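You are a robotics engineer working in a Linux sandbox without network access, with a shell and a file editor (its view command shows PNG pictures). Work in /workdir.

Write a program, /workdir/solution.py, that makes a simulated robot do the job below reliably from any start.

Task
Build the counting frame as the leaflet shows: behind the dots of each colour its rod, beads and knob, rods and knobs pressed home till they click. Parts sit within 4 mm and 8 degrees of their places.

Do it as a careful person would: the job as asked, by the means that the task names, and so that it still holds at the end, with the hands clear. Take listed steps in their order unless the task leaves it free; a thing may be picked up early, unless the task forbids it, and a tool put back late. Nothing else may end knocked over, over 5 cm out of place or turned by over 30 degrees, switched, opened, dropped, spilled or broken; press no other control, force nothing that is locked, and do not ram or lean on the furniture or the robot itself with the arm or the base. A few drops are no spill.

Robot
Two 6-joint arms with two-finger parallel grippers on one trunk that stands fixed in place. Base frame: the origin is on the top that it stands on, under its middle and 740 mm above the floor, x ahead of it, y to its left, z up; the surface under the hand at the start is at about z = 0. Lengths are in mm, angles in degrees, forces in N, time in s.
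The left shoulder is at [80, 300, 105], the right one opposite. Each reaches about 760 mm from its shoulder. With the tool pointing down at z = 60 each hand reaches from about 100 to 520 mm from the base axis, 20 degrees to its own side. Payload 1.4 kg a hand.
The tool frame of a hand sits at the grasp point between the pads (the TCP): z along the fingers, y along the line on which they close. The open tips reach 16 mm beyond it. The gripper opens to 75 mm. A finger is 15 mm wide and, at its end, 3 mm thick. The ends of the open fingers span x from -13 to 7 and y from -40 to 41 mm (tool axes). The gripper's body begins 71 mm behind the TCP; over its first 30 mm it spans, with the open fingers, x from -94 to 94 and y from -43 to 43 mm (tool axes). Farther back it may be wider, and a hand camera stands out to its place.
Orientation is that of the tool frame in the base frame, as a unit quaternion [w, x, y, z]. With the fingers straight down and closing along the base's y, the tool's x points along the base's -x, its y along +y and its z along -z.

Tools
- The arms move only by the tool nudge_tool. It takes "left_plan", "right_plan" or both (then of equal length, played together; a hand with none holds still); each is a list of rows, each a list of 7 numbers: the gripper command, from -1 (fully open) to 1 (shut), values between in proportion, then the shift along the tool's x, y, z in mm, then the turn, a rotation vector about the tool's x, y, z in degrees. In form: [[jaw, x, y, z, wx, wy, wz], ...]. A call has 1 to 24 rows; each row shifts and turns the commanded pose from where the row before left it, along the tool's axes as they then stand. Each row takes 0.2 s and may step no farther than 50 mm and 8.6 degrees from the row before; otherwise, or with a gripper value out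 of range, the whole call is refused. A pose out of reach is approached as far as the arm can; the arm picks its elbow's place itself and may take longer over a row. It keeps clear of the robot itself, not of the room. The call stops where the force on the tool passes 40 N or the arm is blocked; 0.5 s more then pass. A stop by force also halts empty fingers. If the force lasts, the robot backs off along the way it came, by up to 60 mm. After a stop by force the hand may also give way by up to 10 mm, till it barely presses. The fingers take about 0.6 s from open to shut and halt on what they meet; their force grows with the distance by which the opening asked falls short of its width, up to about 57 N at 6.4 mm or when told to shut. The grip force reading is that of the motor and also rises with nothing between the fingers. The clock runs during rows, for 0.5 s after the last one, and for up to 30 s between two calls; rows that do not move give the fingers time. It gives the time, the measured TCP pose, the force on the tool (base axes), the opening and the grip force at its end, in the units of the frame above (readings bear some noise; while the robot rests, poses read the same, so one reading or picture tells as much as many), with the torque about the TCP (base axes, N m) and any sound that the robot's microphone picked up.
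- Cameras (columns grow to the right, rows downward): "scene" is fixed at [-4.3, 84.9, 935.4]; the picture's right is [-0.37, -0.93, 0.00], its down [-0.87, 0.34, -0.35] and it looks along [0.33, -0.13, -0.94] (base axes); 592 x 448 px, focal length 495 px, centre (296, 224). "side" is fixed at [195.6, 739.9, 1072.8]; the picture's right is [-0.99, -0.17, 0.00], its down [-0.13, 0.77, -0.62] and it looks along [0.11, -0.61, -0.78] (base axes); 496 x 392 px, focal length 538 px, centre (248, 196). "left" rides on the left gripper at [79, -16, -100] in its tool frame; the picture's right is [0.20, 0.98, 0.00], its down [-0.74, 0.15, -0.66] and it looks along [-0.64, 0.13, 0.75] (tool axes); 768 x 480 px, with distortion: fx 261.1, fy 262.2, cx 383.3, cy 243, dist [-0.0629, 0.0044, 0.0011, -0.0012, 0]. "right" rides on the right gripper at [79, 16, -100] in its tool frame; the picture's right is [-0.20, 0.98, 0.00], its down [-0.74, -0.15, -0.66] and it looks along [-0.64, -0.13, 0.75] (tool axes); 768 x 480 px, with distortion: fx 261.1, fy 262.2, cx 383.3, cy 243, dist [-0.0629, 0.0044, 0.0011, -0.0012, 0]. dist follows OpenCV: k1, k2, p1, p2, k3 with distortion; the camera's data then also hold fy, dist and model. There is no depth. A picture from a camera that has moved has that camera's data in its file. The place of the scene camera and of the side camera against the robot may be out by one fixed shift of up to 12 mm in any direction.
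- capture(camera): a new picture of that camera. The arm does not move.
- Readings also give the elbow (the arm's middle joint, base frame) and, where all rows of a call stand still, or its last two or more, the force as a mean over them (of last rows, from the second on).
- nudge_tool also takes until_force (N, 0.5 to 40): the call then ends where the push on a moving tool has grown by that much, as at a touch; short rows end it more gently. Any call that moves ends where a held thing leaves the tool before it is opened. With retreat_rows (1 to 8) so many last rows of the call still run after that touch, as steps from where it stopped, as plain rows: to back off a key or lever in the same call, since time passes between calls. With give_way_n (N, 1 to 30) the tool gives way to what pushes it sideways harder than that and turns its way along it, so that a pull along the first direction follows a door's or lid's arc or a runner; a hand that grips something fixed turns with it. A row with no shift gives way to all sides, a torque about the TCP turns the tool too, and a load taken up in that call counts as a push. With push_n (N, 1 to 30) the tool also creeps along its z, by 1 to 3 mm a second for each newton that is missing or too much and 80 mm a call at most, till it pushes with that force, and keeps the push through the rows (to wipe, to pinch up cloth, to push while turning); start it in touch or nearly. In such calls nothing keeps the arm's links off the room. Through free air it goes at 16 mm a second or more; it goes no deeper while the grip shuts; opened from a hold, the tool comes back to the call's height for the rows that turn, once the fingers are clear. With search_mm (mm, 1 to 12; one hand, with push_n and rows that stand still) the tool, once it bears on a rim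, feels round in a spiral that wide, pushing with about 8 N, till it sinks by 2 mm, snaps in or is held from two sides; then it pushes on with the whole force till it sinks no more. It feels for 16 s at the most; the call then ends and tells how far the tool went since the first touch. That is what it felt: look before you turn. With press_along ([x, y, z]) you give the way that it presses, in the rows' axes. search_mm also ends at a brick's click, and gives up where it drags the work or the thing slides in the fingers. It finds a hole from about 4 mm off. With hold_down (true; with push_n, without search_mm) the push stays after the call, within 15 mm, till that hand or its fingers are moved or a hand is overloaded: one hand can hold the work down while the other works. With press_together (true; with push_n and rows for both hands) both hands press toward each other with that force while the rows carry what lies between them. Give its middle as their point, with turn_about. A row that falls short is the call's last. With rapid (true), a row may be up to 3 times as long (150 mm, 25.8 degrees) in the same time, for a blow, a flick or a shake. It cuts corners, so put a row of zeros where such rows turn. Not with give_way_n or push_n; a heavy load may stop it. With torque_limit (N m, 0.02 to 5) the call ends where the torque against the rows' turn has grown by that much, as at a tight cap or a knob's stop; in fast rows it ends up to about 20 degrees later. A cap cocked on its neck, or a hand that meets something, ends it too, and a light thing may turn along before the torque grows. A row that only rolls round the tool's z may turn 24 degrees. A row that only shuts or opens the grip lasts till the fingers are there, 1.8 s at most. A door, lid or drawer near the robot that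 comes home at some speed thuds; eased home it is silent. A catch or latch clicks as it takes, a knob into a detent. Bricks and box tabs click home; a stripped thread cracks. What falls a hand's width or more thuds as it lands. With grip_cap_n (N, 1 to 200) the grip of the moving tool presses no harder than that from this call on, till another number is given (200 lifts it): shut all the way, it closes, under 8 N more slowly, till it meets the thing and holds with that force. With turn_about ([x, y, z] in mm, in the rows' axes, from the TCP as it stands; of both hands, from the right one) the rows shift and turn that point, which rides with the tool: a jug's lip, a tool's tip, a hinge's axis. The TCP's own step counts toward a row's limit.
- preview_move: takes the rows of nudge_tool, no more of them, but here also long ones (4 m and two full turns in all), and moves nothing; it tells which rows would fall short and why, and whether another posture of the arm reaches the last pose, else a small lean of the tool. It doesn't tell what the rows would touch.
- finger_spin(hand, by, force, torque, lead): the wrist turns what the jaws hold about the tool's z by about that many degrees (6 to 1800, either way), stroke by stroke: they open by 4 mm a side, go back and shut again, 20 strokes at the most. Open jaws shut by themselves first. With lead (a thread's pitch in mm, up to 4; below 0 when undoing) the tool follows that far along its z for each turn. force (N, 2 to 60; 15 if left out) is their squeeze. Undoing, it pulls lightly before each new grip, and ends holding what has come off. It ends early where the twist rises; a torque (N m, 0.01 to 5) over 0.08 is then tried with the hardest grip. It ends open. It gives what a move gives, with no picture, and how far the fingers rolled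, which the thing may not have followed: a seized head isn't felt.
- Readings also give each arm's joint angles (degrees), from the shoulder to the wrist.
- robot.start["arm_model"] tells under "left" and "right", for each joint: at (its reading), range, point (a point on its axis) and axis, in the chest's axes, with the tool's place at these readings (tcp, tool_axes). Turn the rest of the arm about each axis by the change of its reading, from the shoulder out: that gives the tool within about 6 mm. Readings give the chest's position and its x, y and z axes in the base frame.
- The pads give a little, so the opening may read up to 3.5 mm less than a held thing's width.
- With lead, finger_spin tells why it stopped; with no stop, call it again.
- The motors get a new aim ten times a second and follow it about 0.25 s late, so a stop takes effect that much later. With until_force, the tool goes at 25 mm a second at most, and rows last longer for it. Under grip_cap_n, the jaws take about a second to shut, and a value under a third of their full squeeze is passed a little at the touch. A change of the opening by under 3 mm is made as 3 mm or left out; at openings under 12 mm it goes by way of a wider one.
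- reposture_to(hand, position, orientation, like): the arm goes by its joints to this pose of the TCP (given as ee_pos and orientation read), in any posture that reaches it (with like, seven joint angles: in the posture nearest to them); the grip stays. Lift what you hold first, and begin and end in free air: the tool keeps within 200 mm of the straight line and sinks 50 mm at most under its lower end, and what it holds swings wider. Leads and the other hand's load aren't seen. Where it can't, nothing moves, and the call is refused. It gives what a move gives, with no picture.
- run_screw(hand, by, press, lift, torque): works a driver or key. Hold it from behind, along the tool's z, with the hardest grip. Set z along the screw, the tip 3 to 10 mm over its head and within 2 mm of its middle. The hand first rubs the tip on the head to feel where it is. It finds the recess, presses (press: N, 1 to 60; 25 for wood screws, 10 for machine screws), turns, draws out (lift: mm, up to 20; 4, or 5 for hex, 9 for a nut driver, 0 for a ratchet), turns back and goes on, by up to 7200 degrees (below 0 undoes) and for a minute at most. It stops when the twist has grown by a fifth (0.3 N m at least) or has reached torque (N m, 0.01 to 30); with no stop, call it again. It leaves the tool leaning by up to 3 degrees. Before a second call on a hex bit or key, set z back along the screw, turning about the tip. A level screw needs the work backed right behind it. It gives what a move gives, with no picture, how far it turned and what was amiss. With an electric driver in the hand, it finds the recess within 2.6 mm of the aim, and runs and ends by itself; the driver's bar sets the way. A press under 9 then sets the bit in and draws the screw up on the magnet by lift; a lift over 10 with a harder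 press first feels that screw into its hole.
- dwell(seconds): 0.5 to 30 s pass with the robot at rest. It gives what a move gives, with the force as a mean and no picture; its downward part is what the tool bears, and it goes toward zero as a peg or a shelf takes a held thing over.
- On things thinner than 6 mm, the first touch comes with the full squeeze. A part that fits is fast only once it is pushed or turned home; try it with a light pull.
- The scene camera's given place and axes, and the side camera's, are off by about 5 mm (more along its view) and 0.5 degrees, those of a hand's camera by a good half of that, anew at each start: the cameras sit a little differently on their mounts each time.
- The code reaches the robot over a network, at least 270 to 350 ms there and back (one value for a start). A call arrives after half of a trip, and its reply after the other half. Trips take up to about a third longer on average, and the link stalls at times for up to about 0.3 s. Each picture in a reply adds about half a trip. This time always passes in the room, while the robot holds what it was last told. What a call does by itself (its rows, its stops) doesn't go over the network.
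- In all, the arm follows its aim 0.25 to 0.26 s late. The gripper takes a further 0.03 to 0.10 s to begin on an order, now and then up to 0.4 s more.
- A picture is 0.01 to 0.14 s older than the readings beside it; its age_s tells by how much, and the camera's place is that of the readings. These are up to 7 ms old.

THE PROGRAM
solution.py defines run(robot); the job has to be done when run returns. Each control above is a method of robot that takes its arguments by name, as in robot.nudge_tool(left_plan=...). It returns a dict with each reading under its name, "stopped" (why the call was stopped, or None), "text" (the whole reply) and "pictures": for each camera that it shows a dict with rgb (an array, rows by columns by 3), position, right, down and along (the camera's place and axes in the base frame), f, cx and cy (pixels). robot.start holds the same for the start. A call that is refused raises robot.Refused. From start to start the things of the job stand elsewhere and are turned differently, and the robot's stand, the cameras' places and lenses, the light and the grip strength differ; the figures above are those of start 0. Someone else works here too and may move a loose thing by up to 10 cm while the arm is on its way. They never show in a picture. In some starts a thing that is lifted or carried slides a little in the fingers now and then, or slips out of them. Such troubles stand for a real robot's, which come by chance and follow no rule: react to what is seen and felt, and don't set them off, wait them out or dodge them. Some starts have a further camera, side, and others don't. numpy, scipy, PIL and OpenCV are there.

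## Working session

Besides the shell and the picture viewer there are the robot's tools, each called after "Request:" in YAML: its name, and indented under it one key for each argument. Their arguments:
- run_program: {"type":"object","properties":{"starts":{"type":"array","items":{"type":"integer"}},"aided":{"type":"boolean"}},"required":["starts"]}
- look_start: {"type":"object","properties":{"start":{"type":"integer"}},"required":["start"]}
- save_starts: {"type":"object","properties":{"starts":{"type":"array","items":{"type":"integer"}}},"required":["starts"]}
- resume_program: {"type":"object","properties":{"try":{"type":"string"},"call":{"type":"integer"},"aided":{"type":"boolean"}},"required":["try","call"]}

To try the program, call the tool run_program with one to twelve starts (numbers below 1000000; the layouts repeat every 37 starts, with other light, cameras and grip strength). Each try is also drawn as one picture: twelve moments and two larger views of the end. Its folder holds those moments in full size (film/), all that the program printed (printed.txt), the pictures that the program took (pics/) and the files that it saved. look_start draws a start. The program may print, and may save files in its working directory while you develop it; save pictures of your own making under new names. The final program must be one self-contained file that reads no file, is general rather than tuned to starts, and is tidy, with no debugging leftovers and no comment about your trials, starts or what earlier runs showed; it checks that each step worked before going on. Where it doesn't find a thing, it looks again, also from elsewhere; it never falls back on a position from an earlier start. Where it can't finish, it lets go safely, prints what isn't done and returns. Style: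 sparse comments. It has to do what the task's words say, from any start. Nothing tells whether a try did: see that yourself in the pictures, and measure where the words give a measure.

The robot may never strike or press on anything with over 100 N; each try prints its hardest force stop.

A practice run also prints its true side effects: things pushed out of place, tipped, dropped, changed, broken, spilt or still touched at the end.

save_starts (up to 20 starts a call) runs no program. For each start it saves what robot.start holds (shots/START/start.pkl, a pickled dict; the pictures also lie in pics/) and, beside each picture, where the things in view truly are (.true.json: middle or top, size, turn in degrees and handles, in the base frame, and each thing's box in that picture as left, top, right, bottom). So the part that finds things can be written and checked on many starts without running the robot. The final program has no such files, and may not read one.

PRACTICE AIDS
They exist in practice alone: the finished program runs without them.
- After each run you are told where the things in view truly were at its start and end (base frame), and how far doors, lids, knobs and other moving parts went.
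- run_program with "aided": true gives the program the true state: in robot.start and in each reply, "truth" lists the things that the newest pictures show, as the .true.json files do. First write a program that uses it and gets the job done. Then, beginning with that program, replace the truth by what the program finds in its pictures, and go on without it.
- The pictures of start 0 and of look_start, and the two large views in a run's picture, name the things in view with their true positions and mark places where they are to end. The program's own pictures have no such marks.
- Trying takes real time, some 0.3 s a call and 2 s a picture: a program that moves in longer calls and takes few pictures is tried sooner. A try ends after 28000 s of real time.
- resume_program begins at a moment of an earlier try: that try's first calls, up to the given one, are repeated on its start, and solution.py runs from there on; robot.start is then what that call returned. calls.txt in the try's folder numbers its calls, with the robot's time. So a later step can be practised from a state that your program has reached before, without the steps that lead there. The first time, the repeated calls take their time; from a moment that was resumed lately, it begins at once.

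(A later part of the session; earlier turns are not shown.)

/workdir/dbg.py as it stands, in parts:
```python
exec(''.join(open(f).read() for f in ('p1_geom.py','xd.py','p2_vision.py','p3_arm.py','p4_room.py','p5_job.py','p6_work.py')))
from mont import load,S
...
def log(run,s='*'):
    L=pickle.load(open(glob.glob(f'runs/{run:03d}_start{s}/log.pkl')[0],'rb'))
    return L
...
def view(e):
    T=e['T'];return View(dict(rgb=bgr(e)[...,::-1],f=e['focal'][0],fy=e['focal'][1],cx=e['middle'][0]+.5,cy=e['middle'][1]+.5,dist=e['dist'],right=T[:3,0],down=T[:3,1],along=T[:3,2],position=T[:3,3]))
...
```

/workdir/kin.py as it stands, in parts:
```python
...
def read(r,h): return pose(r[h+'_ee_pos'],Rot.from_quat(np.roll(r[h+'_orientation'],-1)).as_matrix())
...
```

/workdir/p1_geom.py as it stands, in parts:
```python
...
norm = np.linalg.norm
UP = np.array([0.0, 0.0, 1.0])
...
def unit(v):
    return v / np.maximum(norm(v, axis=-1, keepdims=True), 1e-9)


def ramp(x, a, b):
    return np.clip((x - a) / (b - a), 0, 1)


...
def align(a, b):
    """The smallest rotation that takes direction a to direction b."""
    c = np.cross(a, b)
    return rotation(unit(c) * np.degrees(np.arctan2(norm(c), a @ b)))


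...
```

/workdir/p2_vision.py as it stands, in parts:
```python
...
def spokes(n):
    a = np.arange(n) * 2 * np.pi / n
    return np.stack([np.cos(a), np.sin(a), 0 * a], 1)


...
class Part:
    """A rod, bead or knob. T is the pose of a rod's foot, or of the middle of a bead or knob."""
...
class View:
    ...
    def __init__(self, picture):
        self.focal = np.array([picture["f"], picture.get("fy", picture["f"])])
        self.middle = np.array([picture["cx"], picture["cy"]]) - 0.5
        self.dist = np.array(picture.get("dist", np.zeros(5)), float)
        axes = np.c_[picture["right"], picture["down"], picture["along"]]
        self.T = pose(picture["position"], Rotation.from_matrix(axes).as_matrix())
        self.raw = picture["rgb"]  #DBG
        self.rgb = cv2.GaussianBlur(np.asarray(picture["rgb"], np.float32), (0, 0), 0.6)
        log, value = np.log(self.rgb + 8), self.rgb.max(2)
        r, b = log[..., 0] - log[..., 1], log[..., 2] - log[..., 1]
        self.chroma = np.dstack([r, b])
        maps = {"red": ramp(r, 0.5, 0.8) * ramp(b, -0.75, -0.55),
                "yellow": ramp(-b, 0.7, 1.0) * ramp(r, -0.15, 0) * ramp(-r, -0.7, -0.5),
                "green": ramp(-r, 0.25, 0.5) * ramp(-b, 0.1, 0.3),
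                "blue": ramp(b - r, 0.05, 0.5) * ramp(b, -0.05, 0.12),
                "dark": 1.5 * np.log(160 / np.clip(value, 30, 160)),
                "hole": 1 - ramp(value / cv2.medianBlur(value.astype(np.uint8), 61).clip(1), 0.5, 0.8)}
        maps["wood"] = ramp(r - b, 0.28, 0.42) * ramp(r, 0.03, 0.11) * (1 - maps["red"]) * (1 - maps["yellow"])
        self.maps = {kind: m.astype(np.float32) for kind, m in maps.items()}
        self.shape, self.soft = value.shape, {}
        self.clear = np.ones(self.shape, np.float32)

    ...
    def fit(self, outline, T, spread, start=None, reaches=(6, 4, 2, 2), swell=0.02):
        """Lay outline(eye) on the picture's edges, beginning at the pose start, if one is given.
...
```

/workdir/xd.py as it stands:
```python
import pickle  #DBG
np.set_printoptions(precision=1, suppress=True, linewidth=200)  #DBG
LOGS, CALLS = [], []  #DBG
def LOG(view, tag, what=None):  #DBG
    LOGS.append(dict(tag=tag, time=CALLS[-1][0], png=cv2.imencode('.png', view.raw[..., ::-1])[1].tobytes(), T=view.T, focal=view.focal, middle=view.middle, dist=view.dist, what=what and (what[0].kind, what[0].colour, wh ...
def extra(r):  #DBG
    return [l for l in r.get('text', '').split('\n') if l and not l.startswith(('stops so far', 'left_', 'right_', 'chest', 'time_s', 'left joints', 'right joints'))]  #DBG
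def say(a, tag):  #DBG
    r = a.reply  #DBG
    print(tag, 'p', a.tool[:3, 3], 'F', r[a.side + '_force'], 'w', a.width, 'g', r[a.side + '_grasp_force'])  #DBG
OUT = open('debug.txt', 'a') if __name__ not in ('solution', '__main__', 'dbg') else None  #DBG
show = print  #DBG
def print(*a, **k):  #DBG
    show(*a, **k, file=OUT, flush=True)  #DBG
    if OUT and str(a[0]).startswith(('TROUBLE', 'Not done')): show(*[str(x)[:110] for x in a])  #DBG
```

View /workdir/v/a.png

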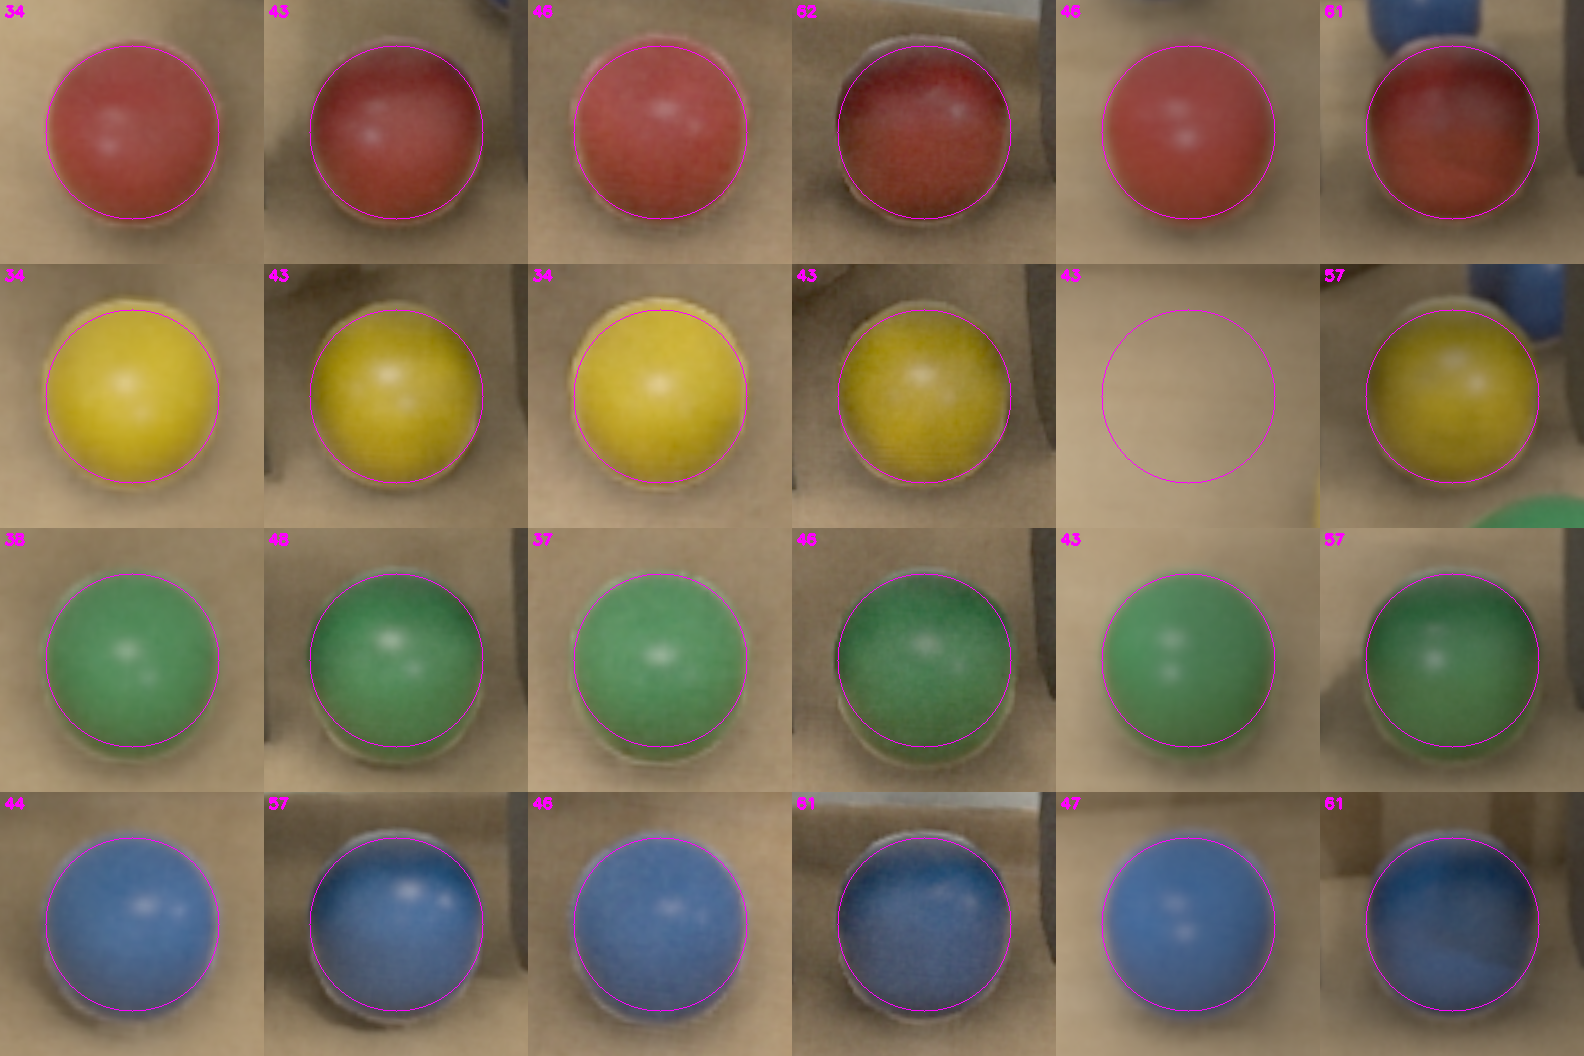

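```bash
cd /workdir && python3 - <<'E'
def sub(f,a,b,n=1):
    s=open(f).read(); assert s.count(a)>=1,(f,a); open(f,'w').write(s.replace(a,b,n))
sub('p2_vision.py','"green": ramp(-r, 0.25, 0.5) * ramp(-b, 0.1, 0.3),','"green": ramp(-r - b / 2, 0.28, 0.55) * ramp(-b, 0.1, 0.3) * ramp(-r, -0.08, 0.08),')
E
cat > t13.py <<'E'
from dbg import *
np.set_printoptions(precision=2,suppress=True,linewidth=220)
def sup(kind,eye,a,b,p,core,n=60):
    sight=-eye;across=spokes(n)@align(UP,unit(sight)).T;lean=np.full((n,1),a/norm(sight));q=p/(p-1)
    for _ in range(3):
        N=across*np.sqrt(1-lean**2)-unit(sight)*lean
        u=np.c_[norm(N[:,:2],axis=1)*(a-core),abs(N[:,2])*b];u=(u/norm(u,q,axis=1,keepdims=True))**(q-1)*[a-core,b]
        P=(core+u[:,:1])*unit(N*[1,1,0])+u[:,1:]*np.sign(N[:,2:])*UP
        lean=(P*N).sum(1,keepdims=True)/norm(sight)
    return [(kind,P,N)]
D={'knob':[],'bead':[]}
for run,s in [(23,1),(23,3),(23,4),(23,6),(23,7),(23,8),(21,0)]:
    L=log(run,s)
    for k in D:
        E=[e for e in L if e['tag'].startswith('part') and k in e['tag']]
        D[k]+=[(view(e),Part(*e['what'])) for e in E[::2 if k=='knob' else 7]]
def ev(k,a,b,p,core):
    out=[]
    for v,pt in D[k]:
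        f=v.fit(lambda eye:sup(pt.colour,eye,a,b,p,core),pt.T,[8,8,8,.3,.3,.01],None,(5,3,2),.02)
        out.append((f.share,v.swell[1],f.T[2,3]))
    o=np.array(out);print(k,a,b,p,core,'share',o[:,0].mean().round(3),np.percentile(o[:,0],10).round(2),'rms',np.median(o[:,1]).round(3),'z',np.median(o[:,2]).round(1),o[:,2].std().round(1))
for p,b in [(2,14.6),(2.3,14.6),(2.5,14.6),(2.7,14.6),(3,14.6),(2.5,15.2),(2.7,14.1),(3,14.1),(2.3,15.4)]: ev('knob',14.6,b,p,0)
for p,b,c in [(2,17,7),(2.4,17,0),(2.6,17,0),(2.8,17,0),(3,17,0),(2,17,5),(2,17,9),(2.3,17,4),(2.6,17.5,0),(2.6,16.5,0)]: ev('bead',22.5,b,p,c)
E
python3 t13.py
```

```text
knob 14.6 14.6 2 0 share 0.862 0.75 rms 0.391 z 21.7 2.0
knob 14.6 14.6 2.3 0 share 0.943 0.83 rms 0.337 z 18.6 2.1
knob 14.6 14.6 2.5 0 share 0.952 0.83 rms 0.319 z 16.8 2.3
knob 14.6 14.6 2.7 0 share 0.943 0.84 rms 0.311 z 15.0 2.5
knob 14.6 14.6 3 0 share 0.935 0.82 rms 0.321 z 12.8 2.8
knob 14.6 15.2 2.5 0 share 0.929 0.78 rms 0.33 z 15.5 2.4
knob 14.6 14.1 2.7 0 share 0.957 0.88 rms 0.312 z 16.2 2.4
knob 14.6 14.1 3 0 share 0.944 0.83 rms 0.301 z 13.7 2.7
knob 14.6 15.4 2.3 0 share 0.938 0.81 rms 0.331 z 17.1 2.2
bead 22.5 17 2 7 share 0.949 0.88 rms 0.336 z 24.6 2.0
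bead 22.5 17 2.4 0 share 0.871 0.75 rms 0.364 z 24.0 1.9
bead 22.5 17 2.6 0 share 0.907 0.82 rms 0.324 z 22.7 1.9
bead 22.5 17 2.8 0 share 0.919 0.83 rms 0.306 z 21.4 2.0
bead 22.5 17 3 0 share 0.915 0.82 rms 0.329 z 20.0 2.1
bead 22.5 17 2 5 share 0.879 0.77 rms 0.409 z 25.8 2.0
bead 22.5 17 2 9 share 0.964 0.9 rms 0.254 z 23.2 1.9
bead 22.5 17 2.3 4 share 0.927 0.85 rms 0.311 z 23.4 1.9
bead 22.5 17.5 2.6 0 share 0.927 0.85 rms 0.292 z 22.1 1.9
bead 22.5 16.5 2.6 0 share 0.878 0.75 rms 0.342 z 23.2 1.9
```

```bash
cd /workdir && ls && cat mk.sh && wc -l p*.py xd.py dbg.py && cat p1_geom.py xd.py
```

```text
ana.py
bak
cal.pkl
cal1.py
cal2.py
dbg.py
e.py
e1.py
explib.py
fing.py
kin.py
kin0.py
mk.sh
mont.py
o0.txt
o1.txt
p1_geom.py
p2_vision.py
p3_arm.py
p4_room.py
p5_job.py
p6_work.py
pics
rect.py
runs
shots
solution.py
start0
t1.py
t10.py
t11.py
t12.py
t13.py
t2.py
t3.py
t4.py
t5.py
t6.py
t7.py
t8.py
t9.py
tr.py
v
vis0.py
xd.py
xl.py
cd /workdir; cat p1_geom.py xd.py p2_vision.py p3_arm.py p4_room.py p5_job.py p6_work.py "$@" > solution.py; python3 -c "import solution"
  159 p1_geom.py
  460 p2_vision.py
  228 p3_arm.py
  131 p4_room.py
  216 p5_job.py
  275 p6_work.py
   15 xd.py
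   34 dbg.py
 1518 total
import contextlib
import copy
import functools
import itertools

import cv2
import numpy as np
from scipy.optimize import least_squares
from scipy.sparse.csgraph import dijkstra
from scipy.spatial.distance import cdist
from scipy.spatial.transform import Rotation

inv = np.linalg.inv
norm = np.linalg.norm
UP = np.array([0.0, 0.0, 1.0])
DOWNWARD = np.diag([-1.0, 1.0, -1.0])


# ---------------------------------------------------------------- geometry

def unit(v):
    return v / np.maximum(norm(v, axis=-1, keepdims=True), 1e-9)


def ramp(x, a, b):
    return np.clip((x - a) / (b - a), 0, 1)


def turn(axis, degrees):
    a = np.radians(degrees)
    R = np.zeros(np.shape(a) + (3, 3))
    i, j = (axis + 1) % 3, (axis + 2) % 3
    R[..., axis, axis] = 1
    R[..., i, i] = R[..., j, j] = np.cos(a)
    R[..., j, i] = np.sin(a)
    R[..., i, j] = -np.sin(a)
    return R


def rotation(vector):
    return Rotation.from_rotvec(vector, degrees=True).as_matrix()


def rotvec(R):
    return Rotation.from_matrix(R).as_rotvec(degrees=True)


def pose(p, R=np.eye(3)):
    p = np.asarray(p, float)
    T = np.zeros(np.broadcast_shapes(p.shape[:-1], R.shape[:-2]) + (4, 4))
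    T[..., :3, :3] = R
    T[..., :3, 3] = p
    T[..., 3, 3] = 1
    return T


def twist(T):
    return np.r_[T[:3, 3], rotvec(T[:3, :3])]


def apply(T, P):
    return np.asarray(P, float) @ T[:3, :3].T + T[:3, 3]


def shifted(T, by):
    return pose(T[..., :3, 3] + by, T[..., :3, :3])


def align(a, b):
    """The smallest rotation that takes direction a to direction b."""
    c = np.cross(a, b)
    return rotation(unit(c) * np.degrees(np.arctan2(norm(c), a @ b)))


def angle(a, b):
    return np.degrees(np.arctan2(norm(np.cross(a, b)), a @ b))


def heading(v):
    return np.degrees(np.arctan2(v[..., 1], v[..., 0]))


def attitude(yaw, tilt):
    """Tool axes with level jaws, the fingers tilted from straight down toward the yaw."""
    return turn(2, yaw) @ turn(1, -np.asarray(tilt, float)) @ DOWNWARD


class Kinematics:
    """Closed-form model of one arm. Joints: heading, shoulder, elbow, wrist pitch, wrist lean, roll."""
    LOW = np.array([-145.0, -88, 22, -88, -88, -118])
    HIGH = np.array([145.0, 118, 175, 88, 88, 118])

    def __init__(self, model, chest):
        T, points = np.eye(4), []
        for at, to, p, axis in zip(model["at"], (0, 0, 0, 90, 90, 90, 0), model["point"], model["axis"]):
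            points.append(apply(T, p) + chest)
            R = rotation(unit(np.array(axis, float)) * (to - at))
            T = T @ pose(p - R @ p, R)
        foot, shoulder, _, elbow, wrist, lean, roll = points
        self.shoulder = shoulder - [foot[0], shoulder[1], 0]
        self.foot = foot * [1, 1, 0]
        centre = np.array([roll[0], foot[1], lean[2]])
        self.links = np.array([elbow - shoulder, wrist - elbow, centre - wrist]) * [1, 0, 1]
        self.centre = DOWNWARD @ (centre - apply(T, model["tcp"]) - chest) * [1, 0, 1]

    def chain(self, q):
        """Tool pose, the places of shoulder, elbow, wrist and wrist centre, and the wrist's axes."""
        q = np.asarray(q, float)
        Z = turn(2, q[..., 0])
        points = [self.foot + Z @ self.shoulder]
        for link, pitch in zip(self.links, np.moveaxis(np.cumsum(q[..., 1:4], -1) - [0, 90, 180], -1, 0)):
            wrist = Z @ turn(1, pitch)
            points.append(points[-1] + wrist @ link)
        R = wrist @ turn(0, q[..., 4]) @ turn(2, q[..., 5]) @ DOWNWARD
        return pose(points[-1] - R @ self.centre, R), np.stack(points, -2), wrist

    def forward(self, q):
        return self.chain(q)[0]

    def inverse(self, T):
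        """Joints for a tool pose; nan where the arm is too short."""
        R = T[..., :3, :3]
        centre = T[..., :3, 3] + R @ self.centre - self.foot
        yaw = heading(centre)
        back = turn(2, -yaw)
        M = back @ R @ DOWNWARD
        pitch = np.degrees(np.arctan2(M[..., 0, 2], M[..., 2, 2]))
        lean = np.degrees(np.arcsin(np.clip(-M[..., 1, 2], -1, 1)))
        roll = np.degrees(np.arctan2(M[..., 1, 0], M[..., 1, 1]))
        w = (back @ centre[..., None])[..., 0] - turn(1, pitch) @ self.links[2] - self.shoulder
        a, b = norm(self.links[:2], axis=1)
        d = np.hypot(w[..., 0], w[..., 2])
        with np.errstate(invalid="ignore", divide="ignore"):
            upper = np.arctan2(w[..., 0], w[..., 2]) - np.arccos((a * a + d * d - b * b) / (2 * a * d))
            fore = upper + np.arccos((d * d - a * a - b * b) / (2 * a * b))
        rest = np.degrees(np.arctan2(self.links[:2, 0], self.links[:2, 2]))
        q2, q23 = np.degrees(upper) - rest[0], np.degrees(fore) - rest[1] + 90
        return np.stack([yaw, q2, q23 - q2, pitch + 180 - q23, lean, roll], -1)

    def room(self, q):
        """Degrees to the nearest joint limit, or to where the wrist would pass over the arm's foot."""
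        ahead = self.chain(q * [0, 1, 1, 1, 1, 1])[1][..., 3:, 0] - self.foot[0]
        return np.nan_to_num(np.concatenate([q - self.LOW, self.HIGH - q, (ahead - 45) / 3], -1), nan=-99).min(-1)

    def loads(self, q):
        """Gravity's torque on each joint (N m)."""
        T, P, wrist = self.chain(q)
        middles = np.concatenate([(P[..., :3, :] + P[..., 1:, :]) / 2, (T @ [-42, 0, -120, 1])[..., None, :3]], -2)
        weights = np.array([1.5, 1.0, 0.45, 0.9])[:, None] * UP * -0.0098
        out = np.zeros(np.shape(q))
        for j in range(4):
            moment = np.cross(middles[..., j:, :] - P[..., j, None, :], weights[j:]).sum(-2)
            out[..., j + 1] = (moment * wrist[..., int(j < 3)]).sum(-1)
        return out

    def jacobian(self, q, point):
        """Millimetres per degree of each joint, of a point given in the tool's frame."""
        q = q[..., None, :]
        return (self.forward(q + 0.01 * np.eye(6)) - self.forward(q))[..., :3, :] @ np.r_[point, 1] * 100
import pickle  #DBG
np.set_printoptions(precision=1, suppress=True, linewidth=200)  #DBG
LOGS, CALLS = [], []  #DBG
def LOG(view, tag, what=None):  #DBG
    LOGS.append(dict(tag=tag, time=CALLS[-1][0], png=cv2.imencode('.png', view.raw[..., ::-1])[1].tobytes(), T=view.T, focal=view.focal, middle=view.middle, dist=view.dist, what=what and (what[0].kind, what[0].colour, what[1].T)))  #DBG
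def extra(r):  #DBG
    return [l for l in r.get('text', '').split('\n') if l and not l.startswith(('stops so far', 'left_', 'right_', 'chest', 'time_s', 'left joints', 'right joints'))]  #DBG
def say(a, tag):  #DBG
    r = a.reply  #DBG
    print(tag, 'p', a.tool[:3, 3], 'F', r[a.side + '_force'], 'w', a.width, 'g', r[a.side + '_grasp_force'])  #DBG
OUT = open('debug.txt', 'a') if __name__ not in ('solution', '__main__', 'dbg') else None  #DBG
show = print  #DBG
def print(*a, **k):  #DBG
    show(*a, **k, file=OUT, flush=True)  #DBG
    if OUT and str(a[0]).startswith(('TROUBLE', 'Not done')): show(*[str(x)[:110] for x in a])  #DBG
```

```bash
cd /workdir && cat p2_vision.py
```

```text
# ---------------------------------------------------------------- the parts (mm)

COLOURS = ("red", "yellow", "green", "blue")
BASE_HALF, BASE_TOP = np.array([145.0, 55.0]), 36.0
HOLE_RADIUS, HOLE_DEPTH = 6.3, 17.7
DOT_RADIUS, DOT_STEP, DOT_ROW = 4.7, 13.2, -37.0
ROD_RADIUS, PEG_RADIUS, PEG_LENGTH = 6.0, 4.0, 11.0
BEAD_RADIUS, BEAD_CORE, BEAD_HEIGHT, BORE_RADIUS = 22.5, 7.0, 34.0, 8.0
KNOB_RADIUS = 14.6
TRAY_FLOOR, RACK_FLOOR, RACK_TOP = 5.0, 9.0, 35.0


def socket(colour):
    return np.array([70.0 * COLOURS.index(colour) - 105, 7, BASE_TOP])


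def beads_for(colour):
    return COLOURS.index(colour) + 1


def rod_length(colour):
    return 22 + BEAD_HEIGHT * beads_for(colour) + PEG_LENGTH


def dots(colour):
    n = beads_for(colour)
    return np.array([[socket(colour)[0] + (i - (n - 1) / 2) * DOT_STEP, DOT_ROW, BASE_TOP] for i in range(n)])


def lattice(*axes):
    """All combinations of values; each axis is given as (reach, step)."""
    values = [np.arange(-round(reach / step), round(reach / step) + 1) * step for reach, step in axes]
    return np.array(list(itertools.product(*values)), float)


def spokes(n):
    a = np.arange(n) * 2 * np.pi / n
    return np.stack([np.cos(a), np.sin(a), 0 * a], 1)


# An outline is a list of (kind of pixel inside, points, outward normals), as seen from an eye.

def disc_outline(kind, centre, radius, n):
    return [(kind, centre + radius * spokes(n), spokes(n))]


def round_outline(kind, eye, centre, radius, half_height, core=0.0, n=60):
    sight = centre - eye
    across = spokes(n) @ align(UP, unit(sight)).T
    axes = np.array([radius - core, radius - core, half_height])
    lean = np.full((n, 1), radius / max(norm(sight), 2 * radius))
    for _ in range(3):
        N = across * np.sqrt(1 - lean ** 2) - unit(sight) * lean
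        P = core * unit(N * [1, 1, 0]) + axes * unit(axes * N)
        lean = (P * N).sum(1, keepdims=True) / max(norm(sight), 2 * radius)
    return [(kind, centre + P, N)]


def bead_outline(colour, eye, centre=np.zeros(3)):
    return round_outline(colour, eye, centre, BEAD_RADIUS, BEAD_HEIGHT / 2, BEAD_CORE)


def knob_outline(colour, eye, centre=np.zeros(3)):
    return round_outline(colour, eye, centre, KNOB_RADIUS, KNOB_RADIUS, n=48)


def tube_outline(kind, eye, foot, radius, low, high, ends, step=2.5):
    flat = (eye - foot) * [1, 1, 0]
    toward, s = unit(flat), min(radius / max(norm(flat), 1e-6), 1.0)
    heights = np.arange(low + 1.5, high - 1, step)[:, None] * UP
    out = []
    for side in (-1, 1):
        N = toward * s + side * np.sqrt(1 - s * s) * np.cross(UP, toward)
        out.append((kind, foot + radius * N + heights, np.tile(N, (len(heights), 1))))
    for z, way in ends:
        ring = spokes(12) @ turn(2, heading(toward)).T
        N = ring[(ring @ toward) * (1 if (eye[2] - foot[2] - z) * way < 0 else -1) > 0.4]
        out.append((kind, foot + z * UP + radius * N, N))
    return out


def peg_outline(colour, eye, top=np.zeros(3)):
    neck = top - PEG_LENGTH * UP
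    arc = spokes(16)[np.arange(-3, 4)] @ turn(2, heading(eye - top)).T
    above = eye[2] > neck[2]
    rim = (colour, neck + PEG_RADIUS * arc, UP - arc) if above else (colour, neck + ROD_RADIUS * arc, UP + 0 * arc)
    return tube_outline("wood", eye, top, PEG_RADIUS, -PEG_LENGTH, -1, [(-1, 1)], 1.5) + [rim, rim]


def rod_outline(colour, eye, foot=np.zeros(3), low=0.0, high=None):
    """A rod with its foot at this place, of whose shaft only the stretch from low to high shows."""
    length = rod_length(colour)
    return (tube_outline(colour, eye, foot, ROD_RADIUS, low, high or length - PEG_LENGTH, [(low, -1)] * 2)
            + peg_outline(colour, eye, foot + length * UP))


def board_outline(eye, open_holes):
    out = []
    for axis, side in itertools.product((0, 1), (-1, 1)):
        along = np.arange(5 - BASE_HALF[1 - axis], BASE_HALF[1 - axis] - 4, 4.0)
        P = np.zeros((len(along), 3))
        P[:, 1 - axis], P[:, axis] = along, side * BASE_HALF[axis]
        P[:, 2] = 0 if eye[axis] * side > BASE_HALF[axis] else BASE_TOP
        out.append(("wood", P, np.tile(side * np.eye(3)[axis], (len(P), 1))))
    for colour in COLOURS:
        if colour in open_holes:
            out += disc_outline("hole", socket(colour), HOLE_RADIUS, 16)
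        for dot in dots(colour):
            out += disc_outline(colour, dot, DOT_RADIUS, 8)
    return out


# A finger, level by level: z, the x of its slanting back, its inner and its outer y from the pad.
FINGER = np.array([[14, -6, 0.6, 2.5], [0, -17, 0.2, 4.9], [-13.7, -27, 0.7, 7.3], [-43, -58, 3, 19.8],
                   [-55, -80, 3.5, 24.6], [-68, -94, 3.5, 24.6]])
FINGER_FRONT = 7.0


def finger_at(z):
    return [np.interp(-z, -FINGER[:, 0], FINGER[:, i]) for i in (1, 2, 3)]


def finger_outline(width, eye):
    out = []
    z = np.arange(11.0, -44, -2)
    back, inner, outer = finger_at(z)
    for side in (-1, 1):
        way = np.tile([0.0, side, 0], (len(z), 1))
        out.append(("dark", np.c_[0 * z + FINGER_FRONT, side * (width / 2 + outer), z], way))
        out.append(("dark", np.c_[back, side * (width / 2 + inner), z][z > -30], -way[z > -30]))
        out.append(("dark", np.tile([FINGER_FRONT, side * (width / 2 + 1.4), 13.7], (4, 1)), np.tile(UP, (4, 1))))
    return out


def hand_hulls(width):
    hulls = [np.array(list(itertools.product((-94, 7), (-62, 62), (-62, -99))), float)]
    for side, i in itertools.product((-1, 1), range(len(FINGER) - 1)):
        hulls.append(np.array([[x, side * (width / 2 + y), z] for z, back, inner, outer in FINGER[i:i + 2]
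                               for x in (back, FINGER_FRONT) for y in (inner, outer)]))
    return hulls


def string(a, b, radius, step):
    """Balls (x, y, z, radius) in a row from a to b."""
    a, b = np.asarray(a, float), np.asarray(b, float)
    P = np.linspace(a, b, 2 + int(norm(b - a) / step))
    return np.c_[P, np.full(len(P), radius)]


def moved(T, balls):
    return np.c_[apply(T, balls[:, :3]), balls[:, 3]]


@functools.lru_cache(None)
def hand_balls(width, camera):
    balls, camera = [], np.array(camera)
    for side, z in itertools.product((-1, 1), np.arange(13.0, -66, -8.5)):
        back, inner, outer = finger_at(z)
        r, y = (outer - inner) / 2, side * (width + inner + outer) / 2
        balls.append(string([back + r, y, z], [FINGER_FRONT - r, y, z], r, 9 + r))
    for y, z in itertools.product(np.linspace(-37, 37, 6), (-72, -90)):
        balls.append(string([-86, y, z], [-1, y, z], 10, 16))
    return np.vstack(balls + [string([-45, 0, -110], [-45, 0, -200], 33, 25),
                              string([-10, 0, -135], camera + [10, 0, -14], 12, 16), [[*camera + [10, 0, -12], 25]]])


class Part:
    """A rod, bead or knob. T is the pose of a rod's foot, or of the middle of a bead or knob."""
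    RADIUS = {"rod": ROD_RADIUS, "bead": BEAD_RADIUS, "knob": KNOB_RADIUS}
    BELOW = {"rod": 0.0, "bead": BEAD_HEIGHT / 2, "knob": KNOB_RADIUS}

    def __init__(self, kind, colour, T=np.eye(4)):
        self.kind, self.colour, self.T = kind, colour, T
        self.name, self.radius, self.below = colour + " " + kind, self.RADIUS[kind], self.BELOW[kind]

    @property
    def place(self):
        return self.T[:3, 3]

    @property
    def tip(self):
        return apply(self.T, -self.below * UP)

    def at(self, T):
        return Part(self.kind, self.colour, T)

    def outline(self, eye):
        return {"rod": rod_outline, "bead": bead_outline, "knob": knob_outline}[self.kind](self.colour, eye)

    def balls(self):
        if self.kind == "rod":
            return moved(self.T, string(5 * UP, (rod_length(self.colour) - 5) * UP, ROD_RADIUS + 0.5, 8))
        return np.array([[*self.place, self.radius]])

    def hull(self, eye):
        return apply(self.T, np.vstack([P for _, P, _ in self.outline(apply(inv(self.T), eye))]))


# ---------------------------------------------------------------- pictures

CELL = 3.0
GROUND = np.stack(np.meshgrid(np.arange(20, 620, CELL), np.arange(-800, 560, CELL), [0.0], indexing="ij"), -1)[:, :, 0]


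class Fit:
    """A fitted pose, in the camera's frame (X) and the base frame (T), and how many outline points bear it out."""

    def __init__(self, X, T, information, seen, found):
        self.X, self.T, self.information, self.seen, self.found = X, T, information, seen.sum(), found.sum()
        self.share, self.shown = self.found / max(self.seen, 1), seen.mean()


class View:
    """A picture, its pixels sorted into kinds, and outlines fitted to it."""

    def __init__(self, picture):
        self.focal = np.array([picture["f"], picture.get("fy", picture["f"])])
        self.middle = np.array([picture["cx"], picture["cy"]]) - 0.5
        self.dist = np.array(picture.get("dist", np.zeros(5)), float)
        axes = np.c_[picture["right"], picture["down"], picture["along"]]
        self.T = pose(picture["position"], Rotation.from_matrix(axes).as_matrix())
        self.raw = picture["rgb"]  #DBG
        self.rgb = cv2.GaussianBlur(np.asarray(picture["rgb"], np.float32), (0, 0), 0.6)
        log, value = np.log(self.rgb + 8), self.rgb.max(2)
        r, b = log[..., 0] - log[..., 1], log[..., 2] - log[..., 1]
        self.chroma = np.dstack([r, b])
        maps = {"red": ramp(r, 0.5, 0.8) * ramp(b, -0.75, -0.55),
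                "yellow": ramp(-b, 0.7, 1.0) * ramp(r, -0.15, 0) * ramp(-r, -0.7, -0.5),
                "green": ramp(-r - b / 2, 0.28, 0.55) * ramp(-b, 0.1, 0.3) * ramp(-r, -0.08, 0.08),
                "blue": ramp(b - r, 0.05, 0.5) * ramp(b, -0.05, 0.12),
                "dark": 1.5 * np.log(160 / np.clip(value, 30, 160)),
                "hole": 1 - ramp(value / cv2.medianBlur(value.astype(np.uint8), 61).clip(1), 0.5, 0.8)}
        maps["wood"] = ramp(r - b, 0.28, 0.42) * ramp(r, 0.03, 0.11) * (1 - maps["red"]) * (1 - maps["yellow"])
        self.maps = {kind: m.astype(np.float32) for kind, m in maps.items()}
        self.shape, self.soft = value.shape, {}
        self.clear = np.ones(self.shape, np.float32)

    def pixel(self, P):
        z = np.maximum(P[..., 2], 1e-3)
        x, y = P[..., 0] / z, P[..., 1] / z
        k1, k2, p1, p2, _ = self.dist
        r2 = np.minimum(x * x + y * y, 9)
        gain = 1 + k1 * r2 + k2 * r2 * r2
        u = x * gain + 2 * p1 * x * y + p2 * (r2 + 2 * x * x)
        v = y * gain + p1 * (r2 + 2 * y * y) + 2 * p2 * x * y
        return np.clip(np.stack([u, v], -1) * self.focal + self.middle, -3000, 3000)

    def project(self, points):
        return self.pixel(apply(inv(self.T), points))

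    @staticmethod
    def sample(image, uv):
        uv = np.asarray(uv, np.float32)
        flat = uv.reshape(-1, uv.shape[-2], 2)
        return cv2.remap(image, flat, None, cv2.INTER_LINEAR).reshape(uv.shape[:-1] + image.shape[2:])

    def ground(self, image, z):
        """The image as a map of the table, for things at this height."""
        return self.sample(image, self.project(GROUND + z * UP))

    def hide(self, hulls, margin=2):
        """Leave out the pixels that these convex things (points in the base frame) cover."""
        mask = np.ones(self.shape, np.uint8)
        for P in hulls:
            P = apply(inv(self.T), P)
            P = P[P[:, 2] > 5]
            if len(P) > 2:
                cv2.fillConvexPoly(mask, cv2.convexHull(np.rint(self.pixel(P)).astype(np.int32)), 0)
        view = copy.copy(self)
        view.clear = self.clear * cv2.erode(mask, np.ones((2 * margin + 1,) * 2))
        return view

    def whole(self):
        view = copy.copy(self)
        view.clear = np.ones_like(self.clear)
        return view

    def without(self, parts):
        return self.hide([part.hull(self.T[:3, 3]) for part in parts])

    def edges(self, kind, P, N, reach):
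        """How far outward the true edge lies from each outline point, and how a shift of the point moves it."""
        uv = self.pixel(P)
        along = unit(self.pixel(P + 0.1 * unit(np.cross(N, P))) - uv)
        out = along[:, ::-1] * [1, -1]
        slope = np.stack([((self.pixel(P + 0.01 * e) - uv) * out).sum(1) * 100 for e in np.eye(3)], 1)
        flip = np.sign((slope * N).sum(1))[:, None]
        out, slope = out * flip, slope * flip
        steps, k = np.arange(-reach - 2.5, reach + 2.6, 0.5), 5
        inside = self.sample(self.maps[kind], uv[:, None] + steps[:, None] * out[:, None])
        total = np.cumsum(np.pad(inside, ((0, 0), (1, 0))), 1)
        i = np.arange(k, len(steps) - k)
        contrast = (total[:, i] - total[:, i - k] - total[:, i + k + 1] + total[:, i + 1]) / k
        best = np.argmax(contrast - 0.15 * abs(steps[i]) / reach, 1)
        offset, near = steps[i][best], np.arange(-2.5, 2.6, 0.5)
        for _ in range(2):
            spots = uv[:, None] + (offset[:, None] + near)[..., None] * out[:, None]
            colours = self.sample(self.rgb, spots) ** 2 / 128
            a, b = colours[:, :2].mean(1), colours[:, -2:].mean(1)
            noise = 9 * np.eye(3) + 0.02 * (a[:, :, None] * a[:, None] + b[:, :, None] * b[:, None])
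            probe = np.linalg.solve(noise, (a - b)[..., None])[..., 0]
            mix = ((colours - b[:, None]) * probe[:, None]).sum(2) / np.maximum(((a - b) * probe).sum(1), 1e-3)[:, None]
            offset = offset + np.clip((np.clip(mix[:, 1:-1], -0.1, 1.1).mean(1) - 0.5) * 4.5, -1.5, 1.5)
        seen = (self.sample(self.clear, uv[:, None] + near[:, None] * out[:, None]).min(1) > 0.99) & (P[:, 2] > 20)
        found = seen & (contrast.max(1) > 0.35) & (self.sample(self.clear, spots).min(1) > 0.99)
        return offset, slope, seen, found

    def fit(self, outline, T, spread, start=None, reaches=(6, 4, 2, 2), swell=0.02):
        """Lay outline(eye) on the picture's edges, beginning at the pose start, if one is given.

        spread is the doubt in the pose T (mm, degrees), swell that in how fat the thing looks (pixels)."""
        prior = np.diag(np.r_[spread, swell] ** -2.0)
        X0, X = inv(self.T) @ T, inv(self.T) @ (T if start is None else start)
        for reach in reaches:
            parts, rows = {}, []
            for kind, P, N in outline(inv(X)[:3, 3]):
                parts.setdefault(kind, []).append(np.c_[P, N])
            for kind, pieces in parts.items():
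                P, N = np.hsplit(np.vstack(pieces), 2)
                if len(P):
                    offset, slope, seen, found = self.edges(kind, apply(X, P), N @ X[:3, :3].T, reach)
                    slope = slope @ X[:3, :3]
                    rows.append(np.c_[slope, np.radians(np.cross(P, slope)), np.ones(len(P)), offset, seen, found])
            rows = np.vstack(rows)
            J, (offset, seen, found) = rows[:, :7], rows[:, 7:].T
            drift, x = np.r_[twist(inv(X0) @ X), 0], np.zeros(7)
            for k in range(8):
                weight = found / (1 + ((offset - J @ x) / max(0.8, reach * 0.85 ** k)) ** 2) ** 2
                information = J.T @ (J * weight[:, None])
                x = np.linalg.solve(information + prior, J.T @ (weight * offset) - prior @ drift)
            X = X @ pose(x[:3], rotation(x[3:6]))
        self.swell = x[6], np.sqrt(np.average((offset - J @ x) ** 2, weights=weight + 1e-9))  #DBG
        return Fit(X, self.T @ X, information[:6, :6], seen, found * (abs(offset - J @ x) < 1.3))

    def match(self, outline, poses, gap):
        """How well the outline matches at each of many poses near one another; gap is in pixels."""
        score, poses = np.zeros(len(poses)), inv(self.T) @ poses
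        for kind, P, N in outline(inv(poses[len(poses) // 2])[:3, 3]):
            if len(P):
                if kind not in self.soft:
                    self.soft[kind] = cv2.GaussianBlur(self.maps[kind], (0, 0), 1.5)
                uv, beyond = (self.pixel(Q @ poses[:, :3, :3].transpose(0, 2, 1) + poses[:, None, :3, 3])
                              for Q in (P, P + 0.1 * N))
                a, b = (uv + d * unit(beyond - uv) for d in (-gap, gap))
                step = np.tanh(self.sample(self.soft[kind], a) - self.sample(self.soft[kind], b))
                score += (step * self.sample(self.clear, a) * self.sample(self.clear, b)).sum(1)
        return score

    def best_of(self, outline, poses, gap=3.5):
        return poses[np.argmax(self.match(outline, poses, gap))]

    def swung(self, T, reach, step, roll=0):
        """The poses that T would have if the camera were turned by up to so many degrees."""
        swings = pose([0, 0, 0], rotation(lattice((reach, step), (reach, step), (roll, 3))))
        return self.T @ swings @ inv(self.T) @ T

    def search(self, outline, T, spread, guesses, tries):
        """The best of the fits that begin at the best few guesses, each well apart from the others."""
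        score, fits = self.match(outline, guesses, 3.5), []
        spots = self.project(guesses[:, :3, 3])
        while len(fits) < tries and not any(fit.share > 0.9 for fit in fits):
            best = score.argmax()
            fits.append(self.fit(outline, T, spread, guesses[best], (8, 5, 3, 2, 2), 0.3))
            score[norm(spots - spots[best], axis=1) < 10] = -np.inf
        return max(fits, key=lambda fit: fit.found * fit.share)


def flat(x, y, yaw):
    return pose(np.stack([x, y, 0 * np.asarray(x)], -1), turn(2, yaw))


def on_table(T):
    return flat(T[0, 3], T[1, 3], heading(T[:3, 0]))


def around(T, reach, step, swing=(0, 1)):
    """Poses on the level round T, and turned by up to the swing."""
    return T @ flat(*lattice((reach, step), (reach, step), swing).T)


def peaks(score, least, most):
    """Cells of the highest local peaks of a map."""
    cells = np.argwhere((score >= cv2.dilate(score, np.ones((9, 9)))) & (score > least))
    return [tuple(cell) for cell in sorted(cells, key=lambda cell: -score[tuple(cell)])[:most]]


def blur(image, mm):
    return cv2.GaussianBlur(image, (0, 0), mm / CELL)


def sight_racked(view, rod, lean=3.0):
    """Fit a rod that stands in the rack, where it can lean a little."""
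    sunk = RACK_TOP - RACK_FLOOR
    T, G = rod.T @ pose(sunk * UP), lattice((10, 2), (10, 2), (lean, 3), (lean, 3))
    guesses = T @ pose(G[:, :3] * [1, 1, 0], turn(0, G[:, 2]) @ turn(1, G[:, 3]))
    outline = functools.partial(rod_outline, rod.colour, foot=-sunk * UP, low=sunk)
    fit = view.fit(outline, T, [8, 8, 1, lean, lean, 0.01], view.best_of(outline, guesses), swell=1)
    fit.T = fit.T @ pose(-sunk * UP)
    return fit


def sight_loose(view, part, reach=10):
    if part.kind == "rod":
        return sight_racked(view, part, 1.4)
    start = view.best_of(part.outline, around(part.T, reach, 2))
    return view.fit(part.outline, part.T, [8, 8, 2, 0.3, 0.3, 0.01], start, (5, 3, 2), 0.15)


def spot_parts(view):
    """Loose parts in a picture, each with a rating of the sighting."""
    found = []
    for kind, colour in itertools.product(Part.RADIUS, COLOURS):
        part = Part(kind, colour)
        rest = RACK_FLOOR if kind == "rod" else TRAY_FLOOR + part.below
        heights = np.arange(RACK_TOP + 5, rod_length(colour) - 5, 9) if kind == "rod" else [rest]
        painted = np.mean([view.ground(view.maps[colour] * view.clear, z) for z in heights], 0)
        for cell in peaks(blur(painted, 0.6 * part.radius) - blur(painted, 1.5 * part.radius), 0.15, 7):
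            T = pose(GROUND[cell] + rest * UP)
            sight = view.T[:3, 3] - T[:3, 3]
            if sight[2] > 0.4 * norm(sight):
                fit = sight_loose(view, part.at(T), 6)
                if fit.shown > 0.55 and fit.share > 0.66 and abs(fit.T[2, 3] - rest) < 7:
                    found.append((fit.share * fit.shown - norm(sight) / 4000, part.at(pose([*fit.T[:2, 3], rest]))))
    return found


def spot_board(view):
    """Search a picture for the board. Returns the best fit, or None."""
    maps = {kind: blur(view.ground(view.maps[kind], BASE_TOP), 2) for kind in COLOURS + ("wood", "hole")}
    corners = lattice((140, 35), (50, 25), (0, 1))
    rim = corners[(abs(corners[:, :2]) == [140, 50]).any(1)]
    marks = [("wood", rim * [0.97, 0.92, 0], 2.0), ("wood", rim * [1.1, 1.28, 0], -2.0),
             ("hole", np.array([socket(colour) for colour in COLOURS]), 1.0)]
    marks += [(colour, dots(colour), 0.2 * beads_for(colour)) for colour in COLOURS]
    cells = np.argwhere(blur(maps["wood"], 12) > 0.3)
    best, yaws = np.zeros(GROUND.shape[:2], np.float32), np.zeros(GROUND.shape[:2])
    padded = {kind: np.pad(image, 70) for kind, image in maps.items()}
    for yaw in np.arange(0, 360, 2.0):
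        score = 0
        for kind, P, weight in marks:
            offsets = np.rint(P @ turn(2, yaw).T / CELL).astype(int)[:, :2] + 70
            stride = [padded[kind].shape[1], 1]
            score = score + weight * padded[kind].take((offsets @ stride)[:, None] + cells @ stride).mean(0)
        better = tuple(cells[score > best[tuple(cells.T)]].T)
        yaws[better] = yaw
        np.maximum.at(best, tuple(cells.T), score)
    fits = [view.fit(lambda eye: board_outline(eye, COLOURS), flat(*GROUND[cell][:2], yaws[cell]), [8, 8, 4, 1, 1, 3])
            for cell in peaks(best, 1.5, 3)]
    return max([fit for fit in fits if fit.found > 110 and fit.share > 0.5], key=lambda fit: fit.found, default=None)


def spot_wall(view, board):
    """The y of the wall on the right, where the table's colour ends."""
    chroma, clear = view.ground(view.chroma, 0), view.ground(view.clear, 0) > 0.99
    near = clear & (norm(GROUND - board[:3, 3], axis=2) < 220) & (view.ground(view.maps["wood"], 0) < 0.1)
    table = np.median(chroma[near], 0)
    bare = clear & (abs(blur(chroma, 3) - table) < [0.06, 0.15]).all(2)
    return GROUND[0, np.argmax(cv2.erode(bare.astype(np.uint8), np.ones((7, 1))).sum(0) > 15), 1]
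```

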